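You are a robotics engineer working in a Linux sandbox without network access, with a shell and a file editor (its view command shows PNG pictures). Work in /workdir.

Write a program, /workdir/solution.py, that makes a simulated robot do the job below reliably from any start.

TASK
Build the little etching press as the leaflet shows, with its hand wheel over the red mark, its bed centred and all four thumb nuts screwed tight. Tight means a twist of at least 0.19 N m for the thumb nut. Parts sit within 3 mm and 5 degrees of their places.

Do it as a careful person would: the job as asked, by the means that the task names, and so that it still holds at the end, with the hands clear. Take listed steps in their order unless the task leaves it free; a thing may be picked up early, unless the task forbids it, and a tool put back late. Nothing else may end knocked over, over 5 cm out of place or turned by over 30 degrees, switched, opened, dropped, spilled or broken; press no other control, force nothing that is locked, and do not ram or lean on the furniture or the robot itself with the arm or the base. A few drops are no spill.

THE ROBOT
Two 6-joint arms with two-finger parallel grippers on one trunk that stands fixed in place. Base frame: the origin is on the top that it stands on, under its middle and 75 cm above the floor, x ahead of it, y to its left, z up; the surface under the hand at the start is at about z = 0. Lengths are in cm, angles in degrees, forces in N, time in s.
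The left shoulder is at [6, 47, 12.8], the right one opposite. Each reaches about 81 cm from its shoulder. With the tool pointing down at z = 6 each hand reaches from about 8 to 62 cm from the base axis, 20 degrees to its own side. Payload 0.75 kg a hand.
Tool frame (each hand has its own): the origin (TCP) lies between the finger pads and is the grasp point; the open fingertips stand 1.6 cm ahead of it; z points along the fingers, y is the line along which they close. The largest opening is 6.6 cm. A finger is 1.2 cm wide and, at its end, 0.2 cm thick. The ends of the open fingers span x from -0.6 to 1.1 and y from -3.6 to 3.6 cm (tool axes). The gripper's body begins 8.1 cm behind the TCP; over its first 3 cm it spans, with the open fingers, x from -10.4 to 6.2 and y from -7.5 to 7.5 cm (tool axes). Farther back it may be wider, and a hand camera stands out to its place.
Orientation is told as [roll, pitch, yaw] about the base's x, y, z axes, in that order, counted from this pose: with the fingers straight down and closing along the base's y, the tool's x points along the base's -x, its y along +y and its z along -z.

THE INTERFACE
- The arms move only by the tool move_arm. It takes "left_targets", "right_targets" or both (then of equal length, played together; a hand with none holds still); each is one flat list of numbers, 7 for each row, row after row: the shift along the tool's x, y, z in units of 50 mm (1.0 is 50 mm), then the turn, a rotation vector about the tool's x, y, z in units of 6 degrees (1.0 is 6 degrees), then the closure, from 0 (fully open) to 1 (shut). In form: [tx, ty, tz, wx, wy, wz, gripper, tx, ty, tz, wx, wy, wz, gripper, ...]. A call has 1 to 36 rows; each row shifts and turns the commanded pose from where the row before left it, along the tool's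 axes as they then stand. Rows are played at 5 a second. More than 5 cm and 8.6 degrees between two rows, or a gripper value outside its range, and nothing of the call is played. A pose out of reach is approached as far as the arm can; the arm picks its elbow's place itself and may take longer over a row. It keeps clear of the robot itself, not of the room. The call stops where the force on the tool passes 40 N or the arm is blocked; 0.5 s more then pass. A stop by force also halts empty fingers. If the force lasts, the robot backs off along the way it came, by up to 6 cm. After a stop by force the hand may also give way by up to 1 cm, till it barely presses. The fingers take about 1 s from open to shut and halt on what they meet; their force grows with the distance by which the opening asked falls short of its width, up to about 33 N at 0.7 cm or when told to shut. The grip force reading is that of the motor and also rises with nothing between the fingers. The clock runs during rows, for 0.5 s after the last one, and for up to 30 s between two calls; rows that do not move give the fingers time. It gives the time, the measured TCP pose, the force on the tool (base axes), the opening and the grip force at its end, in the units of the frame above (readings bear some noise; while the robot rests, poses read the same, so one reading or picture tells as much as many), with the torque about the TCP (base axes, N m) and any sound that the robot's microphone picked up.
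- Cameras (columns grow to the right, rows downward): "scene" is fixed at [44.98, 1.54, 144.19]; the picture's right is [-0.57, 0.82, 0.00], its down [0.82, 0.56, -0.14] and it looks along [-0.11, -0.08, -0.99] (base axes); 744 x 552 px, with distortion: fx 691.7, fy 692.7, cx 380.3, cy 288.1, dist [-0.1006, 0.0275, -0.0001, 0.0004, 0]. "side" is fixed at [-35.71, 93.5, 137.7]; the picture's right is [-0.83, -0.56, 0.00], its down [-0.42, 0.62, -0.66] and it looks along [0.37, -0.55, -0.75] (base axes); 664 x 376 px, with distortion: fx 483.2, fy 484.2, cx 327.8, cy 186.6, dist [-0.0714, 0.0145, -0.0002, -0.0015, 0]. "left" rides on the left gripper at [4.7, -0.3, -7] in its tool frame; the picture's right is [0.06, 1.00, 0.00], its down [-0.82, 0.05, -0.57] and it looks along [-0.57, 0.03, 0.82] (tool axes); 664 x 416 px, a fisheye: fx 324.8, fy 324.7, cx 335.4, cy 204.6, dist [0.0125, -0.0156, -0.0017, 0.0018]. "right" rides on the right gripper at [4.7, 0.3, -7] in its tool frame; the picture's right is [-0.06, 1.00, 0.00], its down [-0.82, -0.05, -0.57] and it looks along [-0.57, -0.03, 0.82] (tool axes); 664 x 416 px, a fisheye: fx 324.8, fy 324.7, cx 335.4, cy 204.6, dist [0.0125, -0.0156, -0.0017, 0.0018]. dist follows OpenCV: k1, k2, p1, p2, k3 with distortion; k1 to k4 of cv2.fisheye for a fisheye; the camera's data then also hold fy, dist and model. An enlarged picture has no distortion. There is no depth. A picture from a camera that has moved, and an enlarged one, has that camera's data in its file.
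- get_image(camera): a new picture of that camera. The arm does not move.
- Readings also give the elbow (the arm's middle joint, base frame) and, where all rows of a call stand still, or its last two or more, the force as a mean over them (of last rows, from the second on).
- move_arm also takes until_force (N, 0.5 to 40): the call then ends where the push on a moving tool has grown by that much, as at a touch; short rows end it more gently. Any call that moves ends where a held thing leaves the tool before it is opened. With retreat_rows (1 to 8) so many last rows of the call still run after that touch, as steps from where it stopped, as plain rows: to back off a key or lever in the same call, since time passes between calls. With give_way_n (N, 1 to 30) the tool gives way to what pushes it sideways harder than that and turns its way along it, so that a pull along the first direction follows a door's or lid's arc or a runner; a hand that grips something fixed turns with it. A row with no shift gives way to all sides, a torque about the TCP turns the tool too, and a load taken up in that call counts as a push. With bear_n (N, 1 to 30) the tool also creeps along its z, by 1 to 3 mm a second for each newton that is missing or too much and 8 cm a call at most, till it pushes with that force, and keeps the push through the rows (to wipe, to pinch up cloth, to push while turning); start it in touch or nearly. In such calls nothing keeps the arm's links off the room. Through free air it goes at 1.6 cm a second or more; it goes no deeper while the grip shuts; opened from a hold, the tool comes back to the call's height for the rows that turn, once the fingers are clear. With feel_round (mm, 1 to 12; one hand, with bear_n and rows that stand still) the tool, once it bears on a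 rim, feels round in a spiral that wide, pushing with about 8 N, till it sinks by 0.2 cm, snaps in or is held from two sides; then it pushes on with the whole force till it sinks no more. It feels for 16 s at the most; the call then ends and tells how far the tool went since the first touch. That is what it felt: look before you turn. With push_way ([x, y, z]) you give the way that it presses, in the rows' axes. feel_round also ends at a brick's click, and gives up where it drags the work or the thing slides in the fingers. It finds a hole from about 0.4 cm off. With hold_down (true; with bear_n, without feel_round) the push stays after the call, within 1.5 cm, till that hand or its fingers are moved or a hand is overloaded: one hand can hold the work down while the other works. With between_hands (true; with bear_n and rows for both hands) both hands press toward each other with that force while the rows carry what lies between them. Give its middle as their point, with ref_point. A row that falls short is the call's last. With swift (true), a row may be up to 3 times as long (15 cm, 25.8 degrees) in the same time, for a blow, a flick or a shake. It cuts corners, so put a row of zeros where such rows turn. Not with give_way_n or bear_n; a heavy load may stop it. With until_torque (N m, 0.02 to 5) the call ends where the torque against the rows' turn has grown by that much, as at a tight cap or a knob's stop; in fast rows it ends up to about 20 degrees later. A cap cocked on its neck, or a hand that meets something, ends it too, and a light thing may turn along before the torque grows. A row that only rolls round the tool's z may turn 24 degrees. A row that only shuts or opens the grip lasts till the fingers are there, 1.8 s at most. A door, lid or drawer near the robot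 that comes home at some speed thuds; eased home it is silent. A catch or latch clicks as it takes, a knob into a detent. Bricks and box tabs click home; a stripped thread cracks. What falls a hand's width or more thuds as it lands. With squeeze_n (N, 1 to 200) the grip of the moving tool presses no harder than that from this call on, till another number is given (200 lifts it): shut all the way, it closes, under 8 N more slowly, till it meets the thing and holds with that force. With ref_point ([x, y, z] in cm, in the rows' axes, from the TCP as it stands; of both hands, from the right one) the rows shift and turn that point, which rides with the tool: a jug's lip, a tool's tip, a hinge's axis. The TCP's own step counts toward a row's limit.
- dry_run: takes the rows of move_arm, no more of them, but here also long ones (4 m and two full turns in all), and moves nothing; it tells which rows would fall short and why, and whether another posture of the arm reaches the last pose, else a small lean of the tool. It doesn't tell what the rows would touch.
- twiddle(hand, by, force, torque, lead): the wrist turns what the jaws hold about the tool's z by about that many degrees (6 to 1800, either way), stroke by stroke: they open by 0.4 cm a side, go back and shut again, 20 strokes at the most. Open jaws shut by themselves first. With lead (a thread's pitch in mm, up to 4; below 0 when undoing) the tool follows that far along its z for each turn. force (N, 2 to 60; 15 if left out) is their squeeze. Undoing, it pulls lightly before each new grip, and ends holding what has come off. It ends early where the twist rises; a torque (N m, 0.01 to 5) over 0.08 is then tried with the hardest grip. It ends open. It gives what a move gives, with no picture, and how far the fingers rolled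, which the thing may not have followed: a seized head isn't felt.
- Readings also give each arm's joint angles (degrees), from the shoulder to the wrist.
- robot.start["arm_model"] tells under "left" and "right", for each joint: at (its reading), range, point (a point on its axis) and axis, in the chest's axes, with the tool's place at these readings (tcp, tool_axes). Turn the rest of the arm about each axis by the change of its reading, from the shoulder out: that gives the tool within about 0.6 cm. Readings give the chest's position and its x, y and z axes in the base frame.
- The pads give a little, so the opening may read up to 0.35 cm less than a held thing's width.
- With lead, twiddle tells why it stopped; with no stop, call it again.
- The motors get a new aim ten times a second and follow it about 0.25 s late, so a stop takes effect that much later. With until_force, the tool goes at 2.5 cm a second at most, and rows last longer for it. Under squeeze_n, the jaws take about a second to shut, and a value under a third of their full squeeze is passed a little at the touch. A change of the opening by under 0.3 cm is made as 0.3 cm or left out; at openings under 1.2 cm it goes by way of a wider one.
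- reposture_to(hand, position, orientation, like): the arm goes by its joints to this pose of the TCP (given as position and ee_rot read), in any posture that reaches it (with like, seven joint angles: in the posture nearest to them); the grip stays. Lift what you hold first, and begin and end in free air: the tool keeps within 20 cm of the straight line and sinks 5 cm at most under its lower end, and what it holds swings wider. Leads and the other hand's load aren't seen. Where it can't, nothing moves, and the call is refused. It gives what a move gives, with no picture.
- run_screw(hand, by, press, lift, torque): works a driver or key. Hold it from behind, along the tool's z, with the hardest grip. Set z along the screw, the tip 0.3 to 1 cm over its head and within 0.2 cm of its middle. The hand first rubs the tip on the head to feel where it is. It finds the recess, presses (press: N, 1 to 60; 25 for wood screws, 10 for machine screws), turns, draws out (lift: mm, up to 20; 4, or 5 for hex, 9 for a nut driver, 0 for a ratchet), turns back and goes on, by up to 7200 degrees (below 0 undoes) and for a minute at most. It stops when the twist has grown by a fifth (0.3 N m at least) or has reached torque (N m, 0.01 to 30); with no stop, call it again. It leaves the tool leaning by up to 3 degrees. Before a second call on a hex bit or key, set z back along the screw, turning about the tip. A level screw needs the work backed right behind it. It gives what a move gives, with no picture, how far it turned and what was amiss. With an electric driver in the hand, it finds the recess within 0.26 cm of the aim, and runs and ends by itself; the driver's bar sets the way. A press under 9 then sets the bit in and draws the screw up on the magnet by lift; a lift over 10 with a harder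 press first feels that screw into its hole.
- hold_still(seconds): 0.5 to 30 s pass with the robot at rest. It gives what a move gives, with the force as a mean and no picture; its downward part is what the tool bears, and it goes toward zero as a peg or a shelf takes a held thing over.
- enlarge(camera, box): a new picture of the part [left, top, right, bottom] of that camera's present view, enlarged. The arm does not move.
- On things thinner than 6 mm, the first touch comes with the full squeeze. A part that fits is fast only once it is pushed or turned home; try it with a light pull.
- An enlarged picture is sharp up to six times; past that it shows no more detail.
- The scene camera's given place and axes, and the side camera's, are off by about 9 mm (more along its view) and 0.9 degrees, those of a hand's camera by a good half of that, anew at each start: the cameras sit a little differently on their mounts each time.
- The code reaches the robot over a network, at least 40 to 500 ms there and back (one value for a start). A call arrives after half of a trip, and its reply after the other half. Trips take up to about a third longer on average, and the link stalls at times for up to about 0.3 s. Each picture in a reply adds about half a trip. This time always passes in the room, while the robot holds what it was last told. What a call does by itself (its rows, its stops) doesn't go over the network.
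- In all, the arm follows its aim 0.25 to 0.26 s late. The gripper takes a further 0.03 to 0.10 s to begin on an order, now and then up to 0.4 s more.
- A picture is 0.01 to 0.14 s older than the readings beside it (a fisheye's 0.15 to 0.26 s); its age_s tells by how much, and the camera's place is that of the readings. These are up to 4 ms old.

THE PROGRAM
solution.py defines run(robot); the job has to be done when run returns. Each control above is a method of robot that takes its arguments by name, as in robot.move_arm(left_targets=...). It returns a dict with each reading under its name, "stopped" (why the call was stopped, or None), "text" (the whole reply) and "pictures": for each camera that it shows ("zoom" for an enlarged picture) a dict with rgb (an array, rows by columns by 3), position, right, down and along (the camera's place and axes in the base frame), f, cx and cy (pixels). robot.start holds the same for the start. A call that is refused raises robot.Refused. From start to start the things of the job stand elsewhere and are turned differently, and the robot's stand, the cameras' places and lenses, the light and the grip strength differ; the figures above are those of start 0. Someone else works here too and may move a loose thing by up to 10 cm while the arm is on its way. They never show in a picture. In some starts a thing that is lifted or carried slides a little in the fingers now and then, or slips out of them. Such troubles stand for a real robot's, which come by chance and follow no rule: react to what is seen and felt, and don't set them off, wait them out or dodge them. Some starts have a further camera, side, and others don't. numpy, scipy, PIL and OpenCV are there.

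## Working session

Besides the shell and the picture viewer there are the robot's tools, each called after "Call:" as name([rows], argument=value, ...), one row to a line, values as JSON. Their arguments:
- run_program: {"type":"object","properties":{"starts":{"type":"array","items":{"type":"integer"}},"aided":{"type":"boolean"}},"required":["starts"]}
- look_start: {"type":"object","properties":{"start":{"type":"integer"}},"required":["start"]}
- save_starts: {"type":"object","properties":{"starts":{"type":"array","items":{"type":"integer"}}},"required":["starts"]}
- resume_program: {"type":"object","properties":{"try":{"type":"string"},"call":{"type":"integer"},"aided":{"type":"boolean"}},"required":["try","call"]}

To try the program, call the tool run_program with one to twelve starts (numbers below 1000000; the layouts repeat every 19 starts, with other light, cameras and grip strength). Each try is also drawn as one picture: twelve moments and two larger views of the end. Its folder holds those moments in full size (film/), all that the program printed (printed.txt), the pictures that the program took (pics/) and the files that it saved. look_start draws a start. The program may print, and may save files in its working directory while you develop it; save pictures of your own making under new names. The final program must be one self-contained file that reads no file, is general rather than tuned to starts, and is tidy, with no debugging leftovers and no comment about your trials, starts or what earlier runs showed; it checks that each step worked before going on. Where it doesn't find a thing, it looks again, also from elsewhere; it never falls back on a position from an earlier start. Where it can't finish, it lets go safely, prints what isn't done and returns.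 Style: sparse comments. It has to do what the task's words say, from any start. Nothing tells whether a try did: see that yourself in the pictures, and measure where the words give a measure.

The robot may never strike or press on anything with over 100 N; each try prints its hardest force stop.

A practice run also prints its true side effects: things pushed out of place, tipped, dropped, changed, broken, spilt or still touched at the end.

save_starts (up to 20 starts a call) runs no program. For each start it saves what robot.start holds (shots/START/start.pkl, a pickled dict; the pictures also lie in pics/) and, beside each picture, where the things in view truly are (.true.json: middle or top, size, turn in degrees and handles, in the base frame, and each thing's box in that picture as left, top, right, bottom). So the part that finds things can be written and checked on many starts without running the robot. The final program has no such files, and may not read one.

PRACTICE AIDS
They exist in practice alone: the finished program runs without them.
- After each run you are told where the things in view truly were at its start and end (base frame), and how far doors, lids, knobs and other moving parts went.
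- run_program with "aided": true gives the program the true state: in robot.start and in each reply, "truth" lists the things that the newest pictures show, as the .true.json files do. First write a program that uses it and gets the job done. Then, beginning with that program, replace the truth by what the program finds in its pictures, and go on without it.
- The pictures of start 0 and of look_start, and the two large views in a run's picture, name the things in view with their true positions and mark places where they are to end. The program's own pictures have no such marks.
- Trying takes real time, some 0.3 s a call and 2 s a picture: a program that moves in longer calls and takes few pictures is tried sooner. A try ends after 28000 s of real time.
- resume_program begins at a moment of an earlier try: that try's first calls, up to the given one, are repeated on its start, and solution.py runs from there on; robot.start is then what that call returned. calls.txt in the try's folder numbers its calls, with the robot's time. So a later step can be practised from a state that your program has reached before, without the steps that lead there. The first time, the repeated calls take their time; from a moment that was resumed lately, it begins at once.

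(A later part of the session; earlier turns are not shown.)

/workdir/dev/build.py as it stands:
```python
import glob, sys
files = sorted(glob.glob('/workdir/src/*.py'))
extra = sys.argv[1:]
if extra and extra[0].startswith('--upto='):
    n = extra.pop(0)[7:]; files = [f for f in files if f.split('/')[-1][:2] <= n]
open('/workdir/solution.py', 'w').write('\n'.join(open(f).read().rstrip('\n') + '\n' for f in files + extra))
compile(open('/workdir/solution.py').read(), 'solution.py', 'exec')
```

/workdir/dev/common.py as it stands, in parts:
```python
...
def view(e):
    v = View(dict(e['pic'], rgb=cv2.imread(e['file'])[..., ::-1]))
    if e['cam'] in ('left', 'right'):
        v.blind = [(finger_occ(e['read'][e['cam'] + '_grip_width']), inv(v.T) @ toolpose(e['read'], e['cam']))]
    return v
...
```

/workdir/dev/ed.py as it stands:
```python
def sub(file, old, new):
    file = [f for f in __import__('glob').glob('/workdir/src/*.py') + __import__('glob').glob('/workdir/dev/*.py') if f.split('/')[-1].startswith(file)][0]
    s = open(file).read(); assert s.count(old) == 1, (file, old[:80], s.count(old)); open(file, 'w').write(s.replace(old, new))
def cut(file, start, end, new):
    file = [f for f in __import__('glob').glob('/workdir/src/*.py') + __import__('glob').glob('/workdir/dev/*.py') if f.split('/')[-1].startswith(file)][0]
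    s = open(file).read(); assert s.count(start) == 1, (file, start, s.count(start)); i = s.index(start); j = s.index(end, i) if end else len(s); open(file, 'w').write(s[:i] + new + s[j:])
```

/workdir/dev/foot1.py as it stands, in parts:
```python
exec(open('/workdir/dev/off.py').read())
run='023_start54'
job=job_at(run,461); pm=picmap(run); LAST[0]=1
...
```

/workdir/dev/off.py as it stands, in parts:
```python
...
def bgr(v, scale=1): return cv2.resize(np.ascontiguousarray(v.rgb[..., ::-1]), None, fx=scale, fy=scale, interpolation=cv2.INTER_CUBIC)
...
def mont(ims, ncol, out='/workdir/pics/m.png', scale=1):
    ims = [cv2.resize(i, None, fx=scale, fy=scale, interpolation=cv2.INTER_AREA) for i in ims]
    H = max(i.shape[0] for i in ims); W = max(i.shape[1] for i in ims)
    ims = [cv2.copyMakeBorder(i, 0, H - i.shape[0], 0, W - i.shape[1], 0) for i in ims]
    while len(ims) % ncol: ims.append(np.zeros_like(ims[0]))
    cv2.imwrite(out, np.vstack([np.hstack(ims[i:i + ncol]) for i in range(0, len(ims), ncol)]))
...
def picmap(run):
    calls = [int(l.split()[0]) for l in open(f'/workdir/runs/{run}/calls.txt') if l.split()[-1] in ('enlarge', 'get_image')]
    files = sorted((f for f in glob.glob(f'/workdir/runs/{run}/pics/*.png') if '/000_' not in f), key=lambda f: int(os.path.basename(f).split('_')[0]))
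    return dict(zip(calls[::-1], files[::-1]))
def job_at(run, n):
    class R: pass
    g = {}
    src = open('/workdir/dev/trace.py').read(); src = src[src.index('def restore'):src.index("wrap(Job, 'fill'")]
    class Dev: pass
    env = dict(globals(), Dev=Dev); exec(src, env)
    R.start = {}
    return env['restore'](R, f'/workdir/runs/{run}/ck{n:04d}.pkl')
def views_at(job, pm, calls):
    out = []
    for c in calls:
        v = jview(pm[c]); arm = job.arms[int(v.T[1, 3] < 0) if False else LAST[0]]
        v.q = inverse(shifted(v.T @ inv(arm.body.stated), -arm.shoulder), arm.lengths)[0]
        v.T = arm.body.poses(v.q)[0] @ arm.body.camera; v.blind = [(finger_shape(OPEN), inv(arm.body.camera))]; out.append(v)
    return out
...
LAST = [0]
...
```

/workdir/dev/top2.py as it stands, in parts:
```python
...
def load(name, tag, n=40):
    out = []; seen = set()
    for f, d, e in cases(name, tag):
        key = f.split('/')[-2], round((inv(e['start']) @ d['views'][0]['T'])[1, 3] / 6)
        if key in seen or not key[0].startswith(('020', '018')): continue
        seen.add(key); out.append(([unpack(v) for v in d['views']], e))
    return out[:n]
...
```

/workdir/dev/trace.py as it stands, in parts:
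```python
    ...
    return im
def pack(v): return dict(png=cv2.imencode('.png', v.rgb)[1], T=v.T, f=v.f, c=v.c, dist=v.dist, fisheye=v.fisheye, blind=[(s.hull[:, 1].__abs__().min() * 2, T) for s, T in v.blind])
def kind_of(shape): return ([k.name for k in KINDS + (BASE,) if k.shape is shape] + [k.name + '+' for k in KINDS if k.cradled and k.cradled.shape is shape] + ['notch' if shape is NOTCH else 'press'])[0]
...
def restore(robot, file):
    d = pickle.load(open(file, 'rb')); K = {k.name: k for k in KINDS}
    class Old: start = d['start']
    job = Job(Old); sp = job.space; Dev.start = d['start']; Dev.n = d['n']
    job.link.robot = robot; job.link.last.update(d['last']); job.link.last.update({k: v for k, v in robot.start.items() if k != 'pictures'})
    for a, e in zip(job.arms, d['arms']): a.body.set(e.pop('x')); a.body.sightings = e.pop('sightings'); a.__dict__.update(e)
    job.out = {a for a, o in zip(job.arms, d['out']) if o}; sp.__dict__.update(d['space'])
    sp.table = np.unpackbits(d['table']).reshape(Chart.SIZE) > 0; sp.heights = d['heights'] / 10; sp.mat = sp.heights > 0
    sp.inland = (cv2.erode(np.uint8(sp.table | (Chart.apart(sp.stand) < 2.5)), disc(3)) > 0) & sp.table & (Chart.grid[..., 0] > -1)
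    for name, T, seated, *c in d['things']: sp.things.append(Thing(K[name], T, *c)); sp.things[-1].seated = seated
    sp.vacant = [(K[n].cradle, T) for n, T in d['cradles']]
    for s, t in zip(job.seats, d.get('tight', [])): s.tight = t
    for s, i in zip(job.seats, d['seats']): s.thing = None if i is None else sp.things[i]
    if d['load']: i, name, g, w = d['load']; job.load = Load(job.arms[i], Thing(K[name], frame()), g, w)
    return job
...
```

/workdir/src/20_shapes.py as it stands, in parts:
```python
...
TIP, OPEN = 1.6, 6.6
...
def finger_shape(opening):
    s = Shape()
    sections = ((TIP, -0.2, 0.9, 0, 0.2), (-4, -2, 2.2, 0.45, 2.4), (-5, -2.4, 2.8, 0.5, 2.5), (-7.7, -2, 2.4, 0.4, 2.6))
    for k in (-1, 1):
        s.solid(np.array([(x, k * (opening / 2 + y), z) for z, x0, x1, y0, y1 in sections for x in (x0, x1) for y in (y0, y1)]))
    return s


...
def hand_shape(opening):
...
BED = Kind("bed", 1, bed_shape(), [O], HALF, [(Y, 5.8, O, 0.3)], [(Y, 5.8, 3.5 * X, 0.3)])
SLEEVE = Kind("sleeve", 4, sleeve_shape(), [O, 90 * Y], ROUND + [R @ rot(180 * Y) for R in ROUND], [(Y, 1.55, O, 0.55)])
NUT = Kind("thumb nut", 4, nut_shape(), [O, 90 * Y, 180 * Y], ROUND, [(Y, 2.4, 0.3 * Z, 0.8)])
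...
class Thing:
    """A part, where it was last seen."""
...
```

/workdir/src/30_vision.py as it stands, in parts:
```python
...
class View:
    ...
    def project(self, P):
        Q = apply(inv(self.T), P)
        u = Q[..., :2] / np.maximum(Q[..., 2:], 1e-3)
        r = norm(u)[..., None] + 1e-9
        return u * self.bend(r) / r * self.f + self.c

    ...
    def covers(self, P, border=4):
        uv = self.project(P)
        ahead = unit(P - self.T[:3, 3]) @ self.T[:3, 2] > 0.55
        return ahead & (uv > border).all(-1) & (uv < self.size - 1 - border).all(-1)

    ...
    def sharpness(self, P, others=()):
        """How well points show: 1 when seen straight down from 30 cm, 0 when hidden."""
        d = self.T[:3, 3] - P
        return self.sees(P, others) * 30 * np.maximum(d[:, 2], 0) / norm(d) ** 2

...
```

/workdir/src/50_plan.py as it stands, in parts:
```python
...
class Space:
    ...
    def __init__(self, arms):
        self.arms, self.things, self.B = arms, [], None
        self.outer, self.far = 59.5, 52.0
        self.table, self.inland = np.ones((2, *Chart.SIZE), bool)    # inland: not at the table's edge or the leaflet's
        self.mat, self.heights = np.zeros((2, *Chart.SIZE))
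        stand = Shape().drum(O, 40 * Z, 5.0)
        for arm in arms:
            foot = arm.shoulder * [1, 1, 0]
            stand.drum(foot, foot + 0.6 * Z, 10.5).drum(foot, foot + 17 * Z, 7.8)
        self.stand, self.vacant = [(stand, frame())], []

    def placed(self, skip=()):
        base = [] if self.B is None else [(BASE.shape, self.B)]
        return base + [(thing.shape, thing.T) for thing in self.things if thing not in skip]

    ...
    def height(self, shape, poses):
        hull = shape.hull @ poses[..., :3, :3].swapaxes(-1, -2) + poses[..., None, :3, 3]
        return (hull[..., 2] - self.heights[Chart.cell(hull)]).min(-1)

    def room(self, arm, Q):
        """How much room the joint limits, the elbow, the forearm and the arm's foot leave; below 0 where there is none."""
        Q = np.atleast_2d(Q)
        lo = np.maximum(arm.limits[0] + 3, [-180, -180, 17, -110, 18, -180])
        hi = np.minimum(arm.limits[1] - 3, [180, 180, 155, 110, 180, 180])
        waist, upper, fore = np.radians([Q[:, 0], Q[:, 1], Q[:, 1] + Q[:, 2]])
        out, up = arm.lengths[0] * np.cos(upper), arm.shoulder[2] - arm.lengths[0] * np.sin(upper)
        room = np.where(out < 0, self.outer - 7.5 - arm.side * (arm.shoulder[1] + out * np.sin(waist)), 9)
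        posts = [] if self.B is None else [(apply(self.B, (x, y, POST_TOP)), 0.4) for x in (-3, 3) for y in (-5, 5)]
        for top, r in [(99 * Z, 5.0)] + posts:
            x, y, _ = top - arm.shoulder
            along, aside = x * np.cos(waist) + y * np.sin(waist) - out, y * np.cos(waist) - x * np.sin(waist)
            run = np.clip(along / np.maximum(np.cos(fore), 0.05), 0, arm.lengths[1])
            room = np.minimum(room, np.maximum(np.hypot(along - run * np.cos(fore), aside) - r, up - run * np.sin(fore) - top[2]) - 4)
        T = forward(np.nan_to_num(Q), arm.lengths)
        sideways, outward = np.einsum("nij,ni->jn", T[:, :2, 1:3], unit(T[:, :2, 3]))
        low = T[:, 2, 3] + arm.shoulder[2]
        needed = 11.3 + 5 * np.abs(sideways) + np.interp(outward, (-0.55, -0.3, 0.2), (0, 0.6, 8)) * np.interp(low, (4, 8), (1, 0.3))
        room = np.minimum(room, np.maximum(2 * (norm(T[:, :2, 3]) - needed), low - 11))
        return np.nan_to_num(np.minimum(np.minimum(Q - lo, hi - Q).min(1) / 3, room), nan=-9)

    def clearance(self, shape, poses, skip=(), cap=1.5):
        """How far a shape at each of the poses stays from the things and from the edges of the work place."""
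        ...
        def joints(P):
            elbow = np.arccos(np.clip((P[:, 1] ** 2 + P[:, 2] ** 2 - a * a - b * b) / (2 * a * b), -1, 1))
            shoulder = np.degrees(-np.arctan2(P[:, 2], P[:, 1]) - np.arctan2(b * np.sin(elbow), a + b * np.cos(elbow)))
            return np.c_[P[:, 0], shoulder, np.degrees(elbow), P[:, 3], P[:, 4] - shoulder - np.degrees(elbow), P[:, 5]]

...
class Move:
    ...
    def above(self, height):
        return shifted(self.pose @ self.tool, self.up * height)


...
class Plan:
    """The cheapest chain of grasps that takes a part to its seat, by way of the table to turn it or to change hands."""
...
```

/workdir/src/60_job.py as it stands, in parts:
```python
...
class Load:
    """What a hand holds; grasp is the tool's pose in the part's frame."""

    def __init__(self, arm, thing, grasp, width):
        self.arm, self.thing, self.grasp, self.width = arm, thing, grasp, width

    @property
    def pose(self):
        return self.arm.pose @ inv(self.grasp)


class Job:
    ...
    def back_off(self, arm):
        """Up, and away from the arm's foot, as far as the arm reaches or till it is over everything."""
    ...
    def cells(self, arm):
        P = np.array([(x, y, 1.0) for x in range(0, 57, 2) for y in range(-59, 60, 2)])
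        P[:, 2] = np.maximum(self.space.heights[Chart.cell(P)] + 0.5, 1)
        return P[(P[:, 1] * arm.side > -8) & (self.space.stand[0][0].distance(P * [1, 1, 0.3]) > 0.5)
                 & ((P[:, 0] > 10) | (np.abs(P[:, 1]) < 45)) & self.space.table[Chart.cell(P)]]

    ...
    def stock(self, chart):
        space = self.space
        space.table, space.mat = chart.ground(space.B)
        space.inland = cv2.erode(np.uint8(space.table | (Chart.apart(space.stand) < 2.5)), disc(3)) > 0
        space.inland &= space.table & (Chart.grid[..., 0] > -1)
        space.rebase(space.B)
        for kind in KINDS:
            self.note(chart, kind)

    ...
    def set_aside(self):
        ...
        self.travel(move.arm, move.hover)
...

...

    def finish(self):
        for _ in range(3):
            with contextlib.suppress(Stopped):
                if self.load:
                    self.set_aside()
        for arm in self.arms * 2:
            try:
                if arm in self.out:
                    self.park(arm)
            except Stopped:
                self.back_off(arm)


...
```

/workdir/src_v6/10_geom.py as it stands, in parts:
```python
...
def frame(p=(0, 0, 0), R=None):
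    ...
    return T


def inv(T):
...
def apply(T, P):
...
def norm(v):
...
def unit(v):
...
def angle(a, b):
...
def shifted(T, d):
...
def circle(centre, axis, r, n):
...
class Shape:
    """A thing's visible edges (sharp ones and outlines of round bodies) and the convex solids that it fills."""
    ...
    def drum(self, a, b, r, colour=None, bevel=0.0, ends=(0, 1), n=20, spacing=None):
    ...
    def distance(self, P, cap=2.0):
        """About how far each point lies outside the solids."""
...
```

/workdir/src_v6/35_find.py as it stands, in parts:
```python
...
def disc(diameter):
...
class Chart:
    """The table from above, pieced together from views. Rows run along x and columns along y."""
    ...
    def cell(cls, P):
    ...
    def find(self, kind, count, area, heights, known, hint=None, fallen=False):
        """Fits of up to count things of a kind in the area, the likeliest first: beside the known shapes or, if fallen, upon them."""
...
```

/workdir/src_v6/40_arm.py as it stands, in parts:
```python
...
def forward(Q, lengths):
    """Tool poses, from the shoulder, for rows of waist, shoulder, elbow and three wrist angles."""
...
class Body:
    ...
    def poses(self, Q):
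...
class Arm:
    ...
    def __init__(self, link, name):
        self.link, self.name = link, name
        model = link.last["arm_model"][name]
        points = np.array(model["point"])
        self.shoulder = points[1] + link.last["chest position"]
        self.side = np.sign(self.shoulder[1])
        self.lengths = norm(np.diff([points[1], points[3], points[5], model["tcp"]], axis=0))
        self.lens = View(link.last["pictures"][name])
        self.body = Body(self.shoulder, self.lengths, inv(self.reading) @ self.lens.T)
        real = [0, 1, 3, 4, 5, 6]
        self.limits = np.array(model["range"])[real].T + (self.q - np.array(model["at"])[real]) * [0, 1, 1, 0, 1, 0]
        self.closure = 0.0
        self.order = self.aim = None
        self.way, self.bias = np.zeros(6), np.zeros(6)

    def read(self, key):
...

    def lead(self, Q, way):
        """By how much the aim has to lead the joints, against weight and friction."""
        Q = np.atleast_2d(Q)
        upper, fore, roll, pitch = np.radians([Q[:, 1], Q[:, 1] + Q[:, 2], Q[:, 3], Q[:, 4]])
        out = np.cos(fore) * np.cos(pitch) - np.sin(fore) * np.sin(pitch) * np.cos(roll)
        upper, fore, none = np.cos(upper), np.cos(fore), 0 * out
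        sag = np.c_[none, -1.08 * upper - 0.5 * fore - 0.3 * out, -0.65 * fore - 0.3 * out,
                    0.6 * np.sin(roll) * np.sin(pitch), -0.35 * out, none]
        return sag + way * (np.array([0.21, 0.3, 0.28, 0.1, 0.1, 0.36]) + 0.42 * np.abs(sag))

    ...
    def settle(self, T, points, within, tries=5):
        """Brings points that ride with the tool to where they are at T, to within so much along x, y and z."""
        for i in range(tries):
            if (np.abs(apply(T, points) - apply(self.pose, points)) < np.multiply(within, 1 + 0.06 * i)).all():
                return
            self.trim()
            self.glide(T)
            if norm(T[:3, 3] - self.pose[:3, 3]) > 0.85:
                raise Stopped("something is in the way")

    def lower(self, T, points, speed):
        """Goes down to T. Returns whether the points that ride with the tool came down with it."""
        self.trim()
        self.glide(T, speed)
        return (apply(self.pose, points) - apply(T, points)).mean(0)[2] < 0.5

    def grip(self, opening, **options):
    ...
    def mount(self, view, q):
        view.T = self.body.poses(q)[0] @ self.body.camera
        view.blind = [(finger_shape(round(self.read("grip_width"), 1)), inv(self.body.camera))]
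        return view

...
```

View /workdir/pics/m.png

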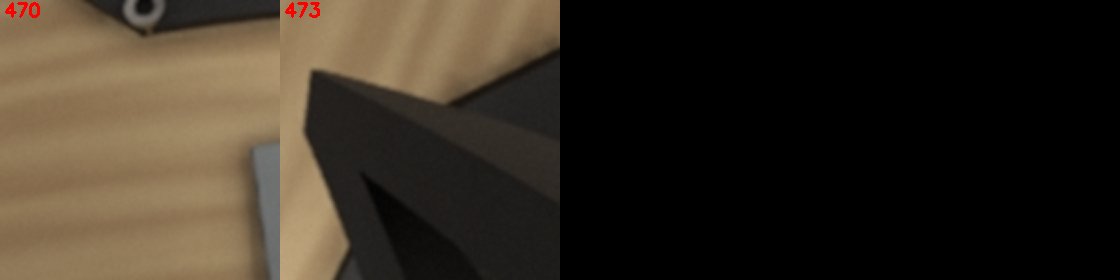

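```bash
cd /workdir && cat dev/moved.py; for r in 018 020 021 022 023; do python3 dev/moved.py "$r*"; done
```

```text
import sys,re,glob,numpy as np
for f in sorted(glob.glob(f'/workdir/runs/{sys.argv[1]}/log.txt')):
    L=open(f).read().split('\n'); seat=''; plan=None; dirty=False
    for i,l in enumerate(L):
        if '========' in l: seat=l.split('========')[1].split('[')[0].strip(); 
        if 'left the tool' in l or 'CHAOS' in l: dirty=seat
        m=re.search(r'plan \S+ (left|right) \(([^)]*)\)',l)
        if m: plan=np.array(m[2].split(','),float)
        m=re.search(r'(refind|recognise) -> (True |False )?\[([^\]]*)\]',l)
        if m and plan is not None:
            p=np.array(m[3].split(),float); d=np.linalg.norm((p-plan)[:2])
            srch=m[2]=='False ' or (m[1]=='refind' and any('SEARCH' in x for x in L[max(i-8,0):i]) and not any('pick' in x or 'plan' in x for x in L[max(i-4,0):i]))
            if (1.0<d<12 or srch) and dirty!=seat:
                nxt=[x for x in L[i-4:i+8] if ' find ' in x or 'STRAY' in x][:1]
                print(f.split('/')[-2],l.split()[0],seat,plan,p.round(1),'SEARCH'*srch,re.sub(r'\s+',' ',nxt[0])[10:110] if nxt else '')
018_start0 531 sleeve [ 19.5 -11.9   0.7] [ 19.6 -11.9   0.7] SEARCH find sleeve next 0.75 | 0.65 [16.69 -5.12 0.7 ] yaw0 tilt0.0
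018_start1 510 lower roller [12.  -3.   1.5] [12.  -3.   1.5] SEARCH find lower roller next 0.36
018_start13 825 lower roller [46.5  6.6  1.5] [46.5  6.6  1.5] SEARCH find lower roller next 0.41 | 0.33 [45.66 -3.57 2.6 ] yaw0 tilt0.0
018_start13 1008 lower roller [45.8  6.1  2.6] [46.9  5.9  3.2]  
018_start13 1087 lower roller [46.9  5.9  3.2] [46.9  5.9  3.2] SEARCH  find lower roller next 0.33 | 0.32 [46.42 -2.13 1.7 ] yaw-0 tilt1.1
018_start13 1104 lower roller [46.4 -3.7  1.6] [47.2 -1.1  1.5]  
018_start13 3877 lower roller [46.1 -5.5  2.1] [46.1 -5.5  2. ] SEARCH 6 find lower roller next 0.33
018_start13 3890 lower roller [ 56.  -18.9   1.5] [ 55.6 -17.6   1.5]  1 find lower roller next 0.25
018_start17 592 sleeve [ 19.9 -38.1   0.7] [ 19.9 -38.1   0.7] SEARCH find sleeve next 0.48 | 0.41 [ 49.71 -29.48 1.81] yaw99 tilt88.6
018_start17 665 sleeve [ 50.9 -29.2   0.8] [ 50.9 -29.2   0.8] SEARCH find sleeve next 0.55
018_start17 682 sleeve [ 49.7 -29.5   1.8] [ 50.9 -29.3   0.8]  
018_start17 1019 sleeve [53.7 14.1  0.8] [53.8 10.4  1. ]   find sleeve next 0.77 | 0.32 [40.85 33.98 1.5 ] yaw0 tilt0.0
018_start17 1543 sleeve [ 35.6 -11.2   7. ] [ 35.6 -11.2   7. ] SEARCH  find sleeve next 0.29
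018_start17 1747 sleeve [53.6 14.2  0.8] [54.6 13.3  0.8]   find sleeve next 0.72
018_start17 2255 sleeve [23.3 -7.3  2.8] [23.4 -7.3  2.8] SEARCH 5 find sleeve next 0.55 | 0.36 [ 38.04 -46.52 1.6 ] yaw-38 tilt90.0
018_start17 3395 sleeve [21.7 26.6  1.6] [ 21.6 -13.9   1.6] SEARCH 4 find sleeve next 0.77 | 0.46 [ 51.31 -12.12 0.81] yaw-179 tilt90.0
018_start17 4473 sleeve [54.9 14.2  0.8] [56.2 11.7  0.7]  2 find sleeve next 0.90
018_start17 4542 sleeve [56.2 11.7  0.7] [56.2 11.7  0.7] SEARCH 2 find sleeve next 0.90
018_start17 4830 sleeve [21.7 26.3  1.6] [21.7 26.3  1.6] SEARCH 0 find sleeve next 0.73 | 0.32 [35.13 35.25 0.8 ] yaw47 tilt90.0
018_start17 5788 sleeve [56.  14.4  0.8] [59.2 14.5  0.8]  9 find sleeve next 0.39
018_start17 6042 sleeve [56.  14.4  0.8] [62.  13.8  0.8]  4 find sleeve next 0.55
018_start17 6246 sleeve [56.1 15.9  0.8] [56.2 15.8  0.8] SEARCH 9 find sleeve next 0.57 | 0.45 [55.93 14.35 0.8 ] yaw-30 tilt90.0
018_start17 6258 sleeve [55.9 14.4  0.8] [59.  14.5  0.7]  8 find sleeve next 0.62 | 0.36 [55.92 14.43 0.8 ] yaw-0 tilt90.0
018_start17 6563 sleeve [55.9 14.4  0.8] [ 24.8 -14.7   1.6] SEARCH 5 find sleeve next 0.50 | 0.39 [37.54 7.28 1.59] yaw-39 tilt90.0
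018_start17 6584 sleeve [55.9 14.4  0.8] [55.9 10.7  1.1]  9 find sleeve next 0.63
018_start17 6886 sleeve [ 21.9 -14.9   1.6] [ 21.9 -14.9   1.6] SEARCH 8 find sleeve next 0.50
018_start17 7122 sleeve [ 21.9 -14.9   1.6] [ 26.1 -16.    1.6]  6 find sleeve next 0.42
018_start17 7148 sleeve [55.9 14.4  0.8] [56.  11.3  0.7]  3 find sleeve next 0.65 | 0.45 [55.97 14.34 0.8 ] yaw-13 tilt90.0
018_start17 7172 sleeve [56.  11.3  0.7] [56.  11.3  0.7] SEARCH 3 find sleeve next 0.65 | 0.45 [55.97 14.34 0.8 ] yaw-13 tilt90.0
018_start17 7187 sleeve [56.  14.3  0.8] [58.8 14.6  0.7]  1 find sleeve next 0.72 | 0.40 [ 22.28 -19.32 1.6 ] yaw-0 tilt90.0
018_start17 7307 sleeve [56.  14.3  0.8] [ 32.  -15.4   1.8] SEARCH 9 find sleeve next 0.42
018_start17 7382 sleeve [56.  14.3  0.8] [58.8 14.6  0.7] SEARCH 7 find sleeve next 0.66
018_start17 7402 sleeve [56.  14.3  0.8] [55.9 11.4  0.8]  9 find sleeve next 0.88
018_start17 8083 sleeve [-1.  -7.3  0.8] [-7.8 -5.5  0.7]  6 find sleeve next 0.49 | 0.50 [0.79 9.22 0.8 ] yaw-115 tilt90.0
018_start17 8107 sleeve [-7.8 -5.5  0.7] [-7.8 -5.5  0.7] SEARCH 6 find sleeve next 0.49 | 0.50 [0.79 9.22 0.8 ] yaw-115 tilt90.0
018_start17 8175 sleeve [0.8 9.2 0.8] [0.8 9.2 0.8] SEARCH 6 find sleeve next 0.40 | 0.35 [21.63 32.38 1.6 ] yaw-87 tilt90.0
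018_start17 8805 sleeve [35.  34.   1.6] [34.7 30.7  1.6]  
018_start3 634 lower roller [50.8  2.8  1.5] [51.2  0.1  1.5]  
018_start3 646 lower roller [51.1  0.1  1.5] [51.2  1.2  1.5]  
018_start5 499 sleeve [ 20.2 -15.4   0.7] [ 20.2 -15.4   0.7] SEARCH find sleeve next 0.89 | 0.69 [17.96 -6.57 0.7 ] yaw0 tilt0.0
018_start6 256 bearing block [14.  -0.1  1.5] [14.  -0.1  1.5] SEARCH find bearing block next 0.44 | 0.53 [16.71 5.08 1.45] yaw161 tilt0.6
018_start6 941 sleeve [55.4 23.6  0.8] [55.4 23.6  0.8] SEARCH find sleeve next 0.46 | 0.46 [55.36 23.06 0.8 ] yaw171 tilt90.0
018_start6 1547 sleeve [23.2 -7.8  1.6] [23.2 -7.8  1.6] SEARCH  find sleeve next 0.76 | 0.34 [ 23.67 -17.95 1.6 ] yaw60 tilt90.0
018_start6 2167 sleeve [ 23.6 -16.3   1.6] [44.8  4.7  1.6] SEARCH 4 find sleeve next 0.51 | 0.41 [56.46 23.5 0.8 ] yaw79 tilt90.0
018_start6 2198 sleeve [ 23.6 -16.3   1.6] [48.6  9.7  1.6] SEARCH 6 find sleeve next 0.98 | 0.51 [19.99 -7.56 0.68] yaw-0 tilt1.0
018_start6 2231 sleeve [20.  -7.6  0.7] [20.  -7.6  0.7] SEARCH 0 find sleeve next 0.58 | 0.59 [ 6.79 -35.47 0.7 ] yaw-0 tilt0.0
018_start9 223 bearing block [19.1  8.6  1.5] [19.1  8.6  1.5] SEARCH find bearing block next 0.50 | 0.72 [13.92 6.46 1.5 ] yaw99 tilt3.3
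020_start22 243 bearing block [29.7 25.2  2.3] [29.7 25.2  2.3] SEARCH find bearing block next 0.76 | 0.63 [24.44 20.9 2.29] yaw126 tilt0.0
020_start36 721 sleeve [53.6 14.   0.8] [53.6 14.   0.8] SEARCH find sleeve next 0.46 | 0.52 [54.84 14.55 0.8 ] yaw-179 tilt90.0
020_start36 742 sleeve [54.8 14.6  0.8] [54.8 14.6  0.8] SEARCH find sleeve next 0.50 | 0.40 [54.85 14.55 0.8 ] yaw-97 tilt90.0
020_start36 760 sleeve [54.9 14.5  0.8] [54.8 14.6  0.8] SEARCH find sleeve next 0.32 | 0.46 [55.9 14.77 0.8 ] yaw177 tilt90.0
020_start36 975 sleeve [55.9 14.8  0.8] [59.3 53.9  0.8] SEARCH find sleeve next 0.34 | 0.32 [53.56 54.18 0.8 ] yaw171 tilt90.0
020_start36 1037 sleeve [55.9 14.8  0.8] [ 34.  -15.    1.7] SEARCH find sleeve next 0.58
020_start44 633 sleeve [  6.8 -35.3   0.7] [  6.8 -35.3   0.7] SEARCH find sleeve next 0.36 | 0.56 [ 0.51 -28.45 0.7 ] yaw0 tilt0.0
020_start7 665 bed [ 27.7 -15.7   1.4] [ 31.4 -15.7   1.4]  
020_start7 670 bed [ 31.4 -15.7   1.4] [ 33.2 -15.6   1.4]  
020_start8 466 thin roller [14.   0.   0.8] [14.   0.   0.8] SEARCH find thin roller next 0.00 | 0.32 [19.55 6.14 2. ] yaw140 tilt0.0
021_start11 587 thin roller [14.  -0.   0.8] [14.  -0.   0.8] SEARCH find thin roller next 0.00 | 0.42 [10.16 2.82 1.19] yaw54 tilt0.0
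021_start39 203 bearing block [47.3 21.2  2.3] [47.3 21.2  2.3] SEARCH find sleeve next 0.66 | 0.69 [ 24.61 -40.58 1.49] yaw0 tilt0.0 | 0.68 [17.77 -8.88 0.69] yaw0 tilt0.
021_start42 684 sleeve [17.4 -1.8  0.7] [17.4 -1.8  0.7] SEARCH find sleeve next 0.46 | 0.65 [14.91 3.88 0.7 ] yaw0 tilt0.0 | 0.36 [20.56 5.75 1.6 ] yaw-86 tilt90.0
022_start63 2002 sleeve [ 41.2 -35.2   1.6] [ 40.  -35.    1.6]   note sleeve STRAY [ 6.7 -35.4 0.7] t0
022_start63 2218 sleeve [ 41.  -35.5   1.6] [ 40.  -34.9   1.6]  3 note sleeve STRAY [ 6.7 -35.4 0.7] t0
022_start63 3151 sleeve [ 41.  -35.5   1.6] [ 41.  -35.4   1.6] SEARCH 8 note sleeve STRAY [ 6.7 -35.4 0.7] t0
022_start69 1072 bed [ 33.1 -16.    1.4] [ 33.  -14.6   1.4]  
022_start73 228 bearing block [24.9 14.6  2.3] [26.6 12.2  2.3]  
023_start78 357 bearing block [27.6 24.1  2.3] [27.6 24.1  2.3] SEARCH note bearing block STRAY [28.7 17.4 2.3] t0
```

```bash
cd /workdir && cp -r src src_v7 && cat > /tmp/e.py <<'E'
exec(open('/workdir/dev/ed.py').read())
sub('40_', '''    def lead(self, Q, way):''', '''    @property
    def presses(self):
        return self.read("wrist_force")[2] > 17

    def lead(self, Q, way):''')
sub('40_', '''            if norm(T[:3, 3] - self.pose[:3, 3]) > 0.85:''', '''            if self.presses or norm(T[:3, 3] - self.pose[:3, 3]) > 0.85:''')
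sub('40_', '''        return (apply(self.pose, points) - apply(T, points)).mean(0)[2] < 0.5''', '''        return not self.presses and (apply(self.pose, points) - apply(T, points)).mean(0)[2] < 0.5''')
sub('60_', '''    def finish(self):
        for _ in range(3):
            with contextlib.suppress(Stopped):
                if self.load:
                    self.set_aside()
''', '''    def let_go(self):
        """Lays the load in a free place or, failing that, lowers it till it touches and leaves it there."""
        for _ in range(3):
            with contextlib.suppress(Stopped):
                return self.set_aside()
            if not self.load:
                return
        arm, self.load = self.load.arm, None
        with contextlib.suppress(Stopped):
            while arm.lower(shifted(arm.pose, -0.8 * Z), [O], 0.8):
                pass
        with contextlib.suppress(Stopped):
            arm.grip(OPEN)
        self.back_off(arm)

    def finish(self):
        if self.load:
            self.let_go()
''')
E
python3 /tmp/e.py && python3 dev/build.py dev/trace.py && echo built
```

```text
built
```

```bash
cd /workdir && cat > dev/foot2.py <<'E'
exec(open('/workdir/dev/off.py').read())
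run='023_start54'
job=job_at(run,461); pm=picmap(run); LAST[0]=1
P=np.array([15.0-.35,-50.9,1.0])
calls=[c for c in sorted(pm) if 'right' in pm[c] and c>461]
ims=[]; good=[]
for c in calls:
    v=views_at(job,pm,[c])[0]
    if v.fisheye and v.sharpness(P[None]+[0,0,.4])[0]>.5 and v.covers(P[None],20)[0]:
        good.append(c); im=bgr(v)
        for z,col in ((0,(0,0,255)),(1.3,(0,255,0))):
            for u in v.project(circle(np.array([6,-47,z]),Z,10.5,90)[0]): cv2.circle(im,tuple(u.astype(int)),1,col,-1)
        cv2.putText(im,str(c),(4,16),0,.6,(0,0,255),2); ims.append(im)
print(good)
mont(ims[:4],2)
E
python3 dev/foot2.py
```

```text
[477, 487, 508, 723, 873, 896, 1144, 1147, 1251, 1346, 1499, 1503]
```

View /workdir/pics/m.png

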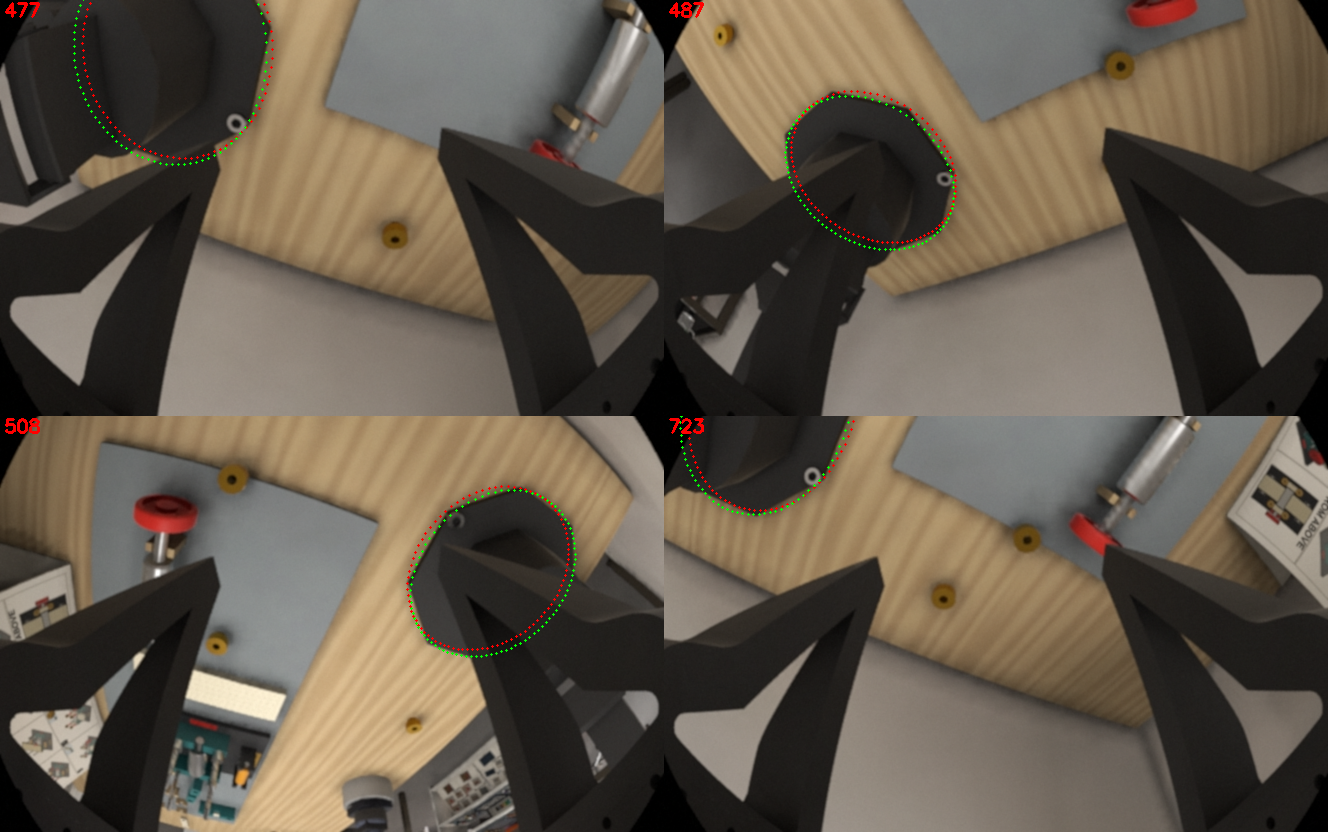

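```bash
cd /workdir && cat > /tmp/e.py <<'E'
exec(open('/workdir/dev/ed.py').read())
sub('40_', '''        self.side = np.sign(self.shoulder[1])
''', '''        self.side = np.sign(self.shoulder[1])
        self.plate = Shape().drum(self.shoulder * [1, 1, 0], self.shoulder * [1, 1, 0] + 1.15 * Z, 10.0)
''')
sub('40_', '''1)), inv(self.body.camera))]''', '''1)), inv(self.body.camera)), (self.plate, inv(view.T))]''')
sub('50_', '''stand.drum(foot, foot + 0.6 * Z, 10.5).drum(foot, foot + 17 * Z, 7.8)''', '''stand.drum(foot, foot + 17 * Z, 7.8)''')
sub('50_', '''        needed = 11.3 + 5 * np.abs(sideways) + np.interp(outward, (-0.55, -0.3, 0.2), (0, 0.6, 8)) * np.interp(low, (4, 8), (1, 0.3))
''', '''        needed = np.interp(low, (1.4, 2.3), (10.8, 11.3)) + 5 * np.abs(sideways)
        needed += np.interp(outward, (-0.55, -0.3, 0.2), (0, 0.6, 8)) * np.interp(low, (4, 8), (1, 0.3))
''')
sub('60_', '''+ 0.5, 1)
        return P[(P[:, 1] * arm.side > -8) & (self.space.stand[0][0].distance(P * [1, 1, 0.3]) > 0.5)
                 & ((P[:, 0] > 10) | (np.abs(P[:, 1]) < 45)) & self.space.table[Chart.cell(P)]]''', '''+ 0.5, 1.3)
        return P[(P[:, 1] * arm.side > -8) & (self.space.stand[0][0].distance(P) > 1.5)
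                 & ((P[:, 0] > 10) | (np.abs(P[:, 1]) < 45)) & self.space.table[Chart.cell(P)]]''')
sub('60_', '''        space.inland = cv2.erode(np.uint8(space.table | (Chart.apart(space.stand) < 2.5)), disc(3)) > 0
        space.inland &= space.table & (Chart.grid[..., 0] > -1)
''', '''        space.table |= Chart.apart([(arm.plate, frame()) for arm in self.arms]) < 2
        apart = Chart.apart(space.stand)
        space.inland = (cv2.erode(np.uint8(space.table | (apart < 2.5)), disc(3)) > 0) & (apart > 1) & (Chart.grid[..., 0] > -1)
''')
sub('20_', '''[(Y, 1.55, O, 0.55)])''', '''[(Y, 1.55, O, 0.55)], [(Y, 1.55, O, 0.25)])''')
sub('trace', '''for s, T in v.blind])''', '''for s, T in v.blind[:1]])''')
sub('trace', '''    sp.inland = (cv2.erode(np.uint8(sp.table | (Chart.apart(sp.stand) < 2.5)), disc(3)) > 0) & sp.table & (Chart.grid[..., 0] > -1)''',
'''    sp.table |= Chart.apart([(arm.plate, frame()) for arm in job.arms]) < 2; ap = Chart.apart(sp.stand)
    sp.inland = (cv2.erode(np.uint8(sp.table | (ap < 2.5)), disc(3)) > 0) & (ap > 1) & (Chart.grid[..., 0] > -1)''')
sub('off', '''v.blind = [(finger_shape(OPEN), inv(arm.body.camera))]; out''', '''v.blind = [(finger_shape(OPEN), inv(arm.body.camera)), (arm.plate, inv(v.T))]; out''')
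E
python3 /tmp/e.py; grep -n "stand\b\|stand\[" src/*.py | cut -c1-170; cat > dev/foot3.py <<'E'
exec(open('/workdir/dev/off.py').read())
run='023_start54'
job=job_at(run,473); pm=picmap(run); LAST[0]=1; sp=job.space
for calls in ([470,473],[477,487],[508,723],[873,896],[1144,1147]):
    chart=Chart(views_at(job,pm,calls)); area=(norm(Chart.grid-[20.4,-51.6,0])<18)&sp.inland&chart.clear
    fits=chart.find(SLEEVE,3,area,sp.heights,sp.placed())
    print(calls,[(round(f.worth,2),round(f.score,2),f.count,f.T[:3,3].round(2),round(angle(f.T[:3,2],Z))) for f in fits])
seat=[s for s in job.seats if not s.thing][0]
for r in (9.3,9.5,9.7,9.9,10.2,10.5,11,11.7):
    t=Thing(SLEEVE,frame(job.arms[1].body.foot[:3,3]*[1,1,0]+r*unit(np.array([9,-3.9,0]))+.7*Z)); sp.things.append(t)
    for further in ((),SLEEVE.ends):
        p=Plan(sp,seat,[t],None,[],further)
        print(r,len(further),round(p.cost,1),[(m.arm.name,round(angle(m.hover[:3,2],-Z)),round(m.rise,2),round(norm((m.above(m.rise)[:3,3]-m.arm.shoulder)[:2]),2),round(m.above(m.rise)[2,3],2)) for m in p.moves[:1]])
    sp.things.remove(t)
E
python3 dev/foot3.py
```

```text
src/50_plan.py:15:        stand = Shape().drum(O, 40 * Z, 5.0)
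src/50_plan.py:18:            stand.drum(foot, foot + 17 * Z, 7.8)
src/50_plan.py:19:        self.stand, self.vacant = [(stand, frame())], []
src/50_plan.py:91:        points = np.concatenate([apply(T, other.skin) for other, T in self.stand + self.cradles() + self.placed(skip)])
src/50_plan.py:105:        points = np.concatenate([apply(T, shape.skin) for shape, T in self.stand + self.cradles() + self.placed()])
src/60_job.py:131:            return ramp(view.sharpness(cells, space.stand + space.placed()[:1]), 0.55, 0.8)
src/60_job.py:159:        return P[(P[:, 1] * arm.side > -8) & (self.space.stand[0][0].distance(P) > 1.5)
src/60_job.py:194:        apart = Chart.apart(space.stand)
[470, 473] [(np.float64(0.4), 0.57, 34, array([ 15.16, -43.64,   0.8 ]), 90), (np.float64(0.32), 0.43, 45, array([ 10.07, -55.94,   0.8 ]), 90), (np.float64(0.31), 0.36, 138, array([ 22.47, -47.22,   1.6 ]), 90)]
[477, 487] [(np.float64(0.58), 0.64, 127, array([ 14.84, -50.76,   0.71]), 0), (np.float64(0.41), 0.51, 61, array([  5.17, -56.13,   0.8 ]), 90), (np.float64(0.4), 0.5, 66, array([ 13.87, -51.75,   0.8 ]), 90)]
[508, 723] [(np.float64(0.54), 0.6, 126, array([ 14.94, -50.75,   0.7 ]), 0), (np.float64(0.39), 0.52, 67, array([ 14.01, -51.9 ,   0.68]), 90), (np.float64(0.32), 0.42, 52, array([ 15.17, -43.55,   0.8 ]), 90)]
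[873, 896] [(np.float64(0.56), 0.61, 131, array([ 14.89, -50.73,   0.7 ]), 0), (np.float64(0.48), 0.57, 81, array([ 13.87, -52.06,   0.8 ]), 90), (np.float64(0.38), 0.44, 95, array([ 15.15, -49.17,   0.8 ]), 90)]
[1144, 1147] [(np.float64(0.57), 0.62, 135, array([ 14.95, -50.71,   0.71]), 0), (np.float64(0.39), 0.47, 81, array([ 14.08, -51.86,   0.8 ]), 90), (np.float64(0.3), 0.35, 129, array([ 26.89, -48.06,   0.8 ]), 90)]
9.3 0 inf []
9.3 80 inf []
9.5 0 inf []
9.5 80 inf []
9.7 0 inf []
9.7 80 inf []
9.9 0 inf []
9.9 80 7.7 [('right', 27, 0, np.float64(10.83), np.float64(1.74))]
10.2 0 7.4 [('right', 27, np.float64(0.16), np.float64(11.07), np.float64(1.64))]
10.2 80 6.5 [('right', 27, 0, np.float64(11.13), np.float64(1.74))]
10.5 0 7.5 [('right', 27, np.float64(0.16), np.float64(11.37), np.float64(1.64))]
10.5 80 6.7 [('right', 27, 0, np.float64(11.43), np.float64(1.74))]
11 0 8.2 [('right', 27, np.float64(0.16), np.float64(11.87), np.float64(1.64))]
11 80 6.6 [('right', 18, 0, np.float64(11.75), np.float64(1.88))]
11.7 0 4.4 [('right', 18, np.float64(0.11), np.float64(12.39), np.float64(1.7))]
11.7 80 3.3 [('right', 18, 0, np.float64(12.45), np.float64(1.88))]
```

```bash
cd /workdir && cat > dev/foot4.py <<'E'
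exec(open('/workdir/dev/off.py').read())
run='023_start54'
job=job_at(run,473); sp=job.space; arm=job.arms[1]
print(arm.limits, arm.body.x)
seat=[s for s in job.seats if not s.thing][0]
t=Thing(SLEEVE,frame((14.92,-50.74,.7))); sp.things.append(t)
print(norm((t.T[:3,3]-arm.body.foot[:3,3])[:2]))
p=Plan(sp,seat,[t],None,[],SLEEVE.ends); s=p.sources[0]
for k in range(len(s.poses)):
  for g,G in enumerate(p.grasps):
    T=s.poses[k]@G; lean=angle(T[:3,2],-Z); out=unit((T[:3,3]-arm.shoulder)*[1,1,0])
    if lean<60 and abs(T[:3,1]@out)<.1 and T[:3,2]@out<-.3 and k<24:
        q=arm.body.joints(T)[0]; H=shifted(T,5.5*s.ups[k,g]); qh=arm.body.joints(H)[0]; F=forward(q,arm.lengths)[0]
        print(k,g,round(lean),q.round(0),qh.round(0),'read r %.2f z %.2f'%(norm(F[:2,3]),F[2,3]+12.8),sp.room(arm,q).round(2),sp.room(arm,qh).round(2),sp.height(hand_shape(2.5),T).round(2),sp.clearance(hand_shape(2.5),T,[t]).round(2))
E
python3 dev/foot4.py; cat dev/dry5.py | head -30
```

```text
[[-175.   -182.78   -9.24 -175.   -105.03 -175.  ]
 [ 175.     -8.78  166.76  175.    125.97  175.  ]] [-0.01  0.09  0.   -0.43  1.2   1.54  0.    0.    0.    0.31  0.12  0.11  0.31  0.39 -0.01  0.56  0.48 -0.02 -0.    0.01]
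9.689930395171954
0 44 18 [-23. -96. 145.   0.  58.  -1.] [ -23. -103.  136.    0.   73.   -1.] read r 10.81 z 1.52 [-1.92] [1.63] 0.01 [-0.84]
0 45 18 [ -23.  -98.  146.    0.   59. -181.] [ -23. -105.  137.    0.   74. -181.] read r 10.15 z 1.73 [-3.48] [-3.08] 0.01 [-1.86]
0 46 27 [-23. -87. 140.   0.  62.  -1.] [-23. -93. 131.   0.  78.  -1.] read r 10.92 z 1.35 [-0.44] [4.39] -0.04 [0.1]
0 47 27 [ -23.  -89.  141.    0.   63. -181.] [ -23.  -94.  131.    0.   78. -181.] read r 10.29 z 1.66 [-3.09] [-3.09] -0.04 [-1.77]
0 48 36 [-23. -79. 136.   0.  67.  -1.] [-23. -83. 124.   0.  83.  -1.] read r 11.00 z 1.16 [0.33] [7.24] -0.07 [1.05]
0 49 36 [ -23.  -80.  137.    0.   68. -181.] [ -23.  -84.  125.    0.   83. -181.] read r 10.43 z 1.57 [-3.1] [-3.1] -0.07 [-0.22]
0 50 45 [-23. -71. 131.   0.  73.  -1.] [-23. -73. 118.   0.  89.  -1.] read r 11.05 z 0.96 [0.45] [9.] -0.08 [-0.31]
0 51 45 [ -23.  -72.  132.    0.   73. -181.] [ -23.  -75.  118.    0.   90. -181.] read r 10.55 z 1.45 [-3.1] [-3.11] -0.08 [0.99]
0 52 54 [-23. -63. 127.   0.  78.  -1.] [-23. -63. 110.   0.  96.  -1.] read r 11.06 z 0.75 [0.52] [8.92] -1.66 [-2.17]
0 53 54 [ -23.  -64.  128.    0.   79. -181.] [ -23.  -65.  110.    0.   97. -181.] read r 10.65 z 1.32 [-3.1] [-3.11] -0.07 [0.37]
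0 124 18 [-23. -97. 145.   0.  59.  -1.] [ -23. -103.  136.    0.   74.   -1.] read r 10.90 z 1.81 [-2.05] [1.9] 0.29 [-0.84]
0 125 18 [ -23.  -99.  146.    0.   60. -181.] [ -23. -105.  136.    0.   75. -181.] read r 10.24 z 2.02 [-3.62] [-3.08] 0.29 [-2.05]
0 126 27 [-23. -88. 140.   0.  63.  -1.] [-23. -93. 130.   0.  78.  -1.] read r 11.05 z 1.61 [-0.4] [4.69] 0.23 [0.22]
0 127 27 [ -23.  -89.  141.    0.   64. -181.] [ -23.  -94.  131.    0.   79. -181.] read r 10.43 z 1.93 [-3.09] [-3.09] 0.23 [-1.77]
0 128 36 [-23. -79. 135.   0.  68.  -1.] [-23. -83. 124.   0.  83.  -1.] read r 11.17 z 1.40 [0.67] [7.59] 0.17 [1.14]
0 129 36 [ -23.  -81.  136.    0.   69. -181.] [ -23.  -84.  125.    0.   84. -181.] read r 10.61 z 1.81 [-3.1] [-3.1] 0.17 [-0.05]
0 130 45 [-23. -71. 131.   0.  73.  -1.] [-23. -73. 117.   0.  89.  -1.] read r 11.26 z 1.17 [0.88] [9.] 0.13 [-0.31]
0 131 45 [ -23.  -72.  132.    0.   74. -181.] [ -23.  -75.  118.    0.   90. -181.] read r 10.76 z 1.66 [-3.1] [-3.11] 0.13 [0.9]
0 132 54 [-23. -63. 127.   0.  79.  -1.] [-23. -63. 109.   0.  97.  -1.] read r 11.31 z 0.93 [1.01] [8.74] -1.49 [-2.17]
0 133 54 [ -23.  -65.  128.    0.   79. -181.] [ -23.  -65.  110.    0.   97. -181.] read r 10.89 z 1.50 [-3.1] [-3.11] 0.11 [0.28]
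12 28 54 [ -23.  -64.  128.    0.   79. -181.] [ -23.  -65.  110.    0.   97. -181.] read r 10.65 z 1.32 [-3.1] [-3.11] -0.07 [0.37]
12 29 54 [-23. -63. 127.   0.  78.  -1.] [-23. -63. 110.   0.  96.  -1.] read r 11.06 z 0.75 [0.52] [8.92] -1.66 [-2.17]
12 30 45 [ -23.  -72.  132.    0.   73. -181.] [ -23.  -75.  118.    0.   90. -181.] read r 10.55 z 1.45 [-3.1] [-3.11] -0.08 [0.99]
12 31 45 [-23. -71. 131.   0.  73.  -1.] [-23. -73. 118.   0.  89.  -1.] read r 11.05 z 0.96 [0.45] [9.] -0.08 [-0.31]
12 32 36 [ -23.  -80.  137.    0.   68. -181.] [ -23.  -84.  125.    0.   83. -181.] read r 10.43 z 1.57 [-3.1] [-3.1] -0.07 [-0.22]
12 33 36 [-23. -79. 136.   0.  67.  -1.] [-23. -83. 124.   0.  83.  -1.] read r 11.00 z 1.16 [0.33] [7.24] -0.07 [1.05]
12 34 27 [ -23.  -89.  141.    0.   63. -181.] [ -23.  -94.  131.    0.   78. -181.] read r 10.29 z 1.66 [-3.09] [-3.09] -0.04 [-1.77]
12 35 27 [-23. -87. 140.   0.  62.  -1.] [-23. -93. 131.   0.  78.  -1.] read r 10.92 z 1.35 [-0.44] [4.39] -0.04 [0.1]
12 36 18 [ -23.  -98.  146.    0.   59. -181.] [ -23. -105.  137.    0.   74. -181.] read r 10.15 z 1.73 [-3.48] [-3.08] 0.01 [-1.86]
12 37 18 [-23. -96. 145.   0.  58.  -1.] [ -23. -103.  136.    0.   73.   -1.] read r 10.81 z 1.52 [-1.92] [1.63] 0.01 [-0.84]
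12 108 54 [ -23.  -65.  128.    0.   79. -181.] [ -23.  -65.  110.    0.   97. -181.] read r 10.89 z 1.50 [-3.1] [-3.11] 0.11 [0.28]
12 109 54 [-23. -63. 127.   0.  79.  -1.] [-23. -63. 109.   0.  97.  -1.] read r 11.31 z 0.93 [1.01] [8.74] -1.49 [-2.17]
12 110 45 [ -23.  -72.  132.    0.   74. -181.] [ -23.  -75.  118.    0.   90. -181.] read r 10.76 z 1.66 [-3.1] [-3.11] 0.13 [0.9]
12 111 45 [-23. -71. 131.   0.  73.  -1.] [-23. -73. 117.   0.  89.  -1.] read r 11.26 z 1.17 [0.88] [9.] 0.13 [-0.31]
12 112 36 [ -23.  -81.  136.    0.   69. -181.] [ -23.  -84.  125.    0.   84. -181.] read r 10.61 z 1.81 [-3.1] [-3.1] 0.17 [-0.05]
12 113 36 [-23. -79. 135.   0.  68.  -1.] [-23. -83. 124.   0.  83.  -1.] read r 11.17 z 1.40 [0.67] [7.59] 0.17 [1.14]
12 114 27 [ -23.  -89.  141.    0.   64. -181.] [ -23.  -94.  131.    0.   79. -181.] read r 10.43 z 1.93 [-3.09] [-3.09] 0.23 [-1.77]
12 115 27 [-23. -88. 140.   0.  63.  -1.] [-23. -93. 130.   0.  78.  -1.] read r 11.05 z 1.61 [-0.4] [4.69] 0.23 [0.22]
12 116 18 [ -23.  -99.  146.    0.   60. -181.] [ -23. -105.  136.    0.   75. -181.] read r 10.24 z 2.02 [-3.62] [-3.08] 0.29 [-2.05]
12 117 18 [-23. -97. 145.   0.  59.  -1.] [ -23. -103.  136.    0.   74.   -1.] read r 10.90 z 1.81 [-2.05] [1.9] 0.29 [-0.84]
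exec(open('/workdir/dev/off.py').read())
out, sh, L = pickle.load(open('/workdir/runs/019_start6/dry.pkl', 'rb'))
print(out[0][-1][:600])
R = {}
for az, spin, lean, side, z, poses, text in out:
    m = re.search(r'fall short[^\d]*(\d+)[^(]*\(row \d+: ([^)]*)', text)
    R[az, spin, lean, side, z] = (f"{norm((poses[int(m[1]) - 1][:3, 3] - sh)[:2]):5.1f}" + ('b' if 'body' in m[2] else '?')) if m else '  ok  '
for az, spin in ((86, 0), (86, 160), (8, 0), (40, 0), (40, -160)):
    for side in (0, 8, 20): print(az, spin, side, *['|' + R[az, spin, l, side, 1.3] + R[az, spin, l, side, 2.3] for l in (18, 27, 36, 45, 54)])
```

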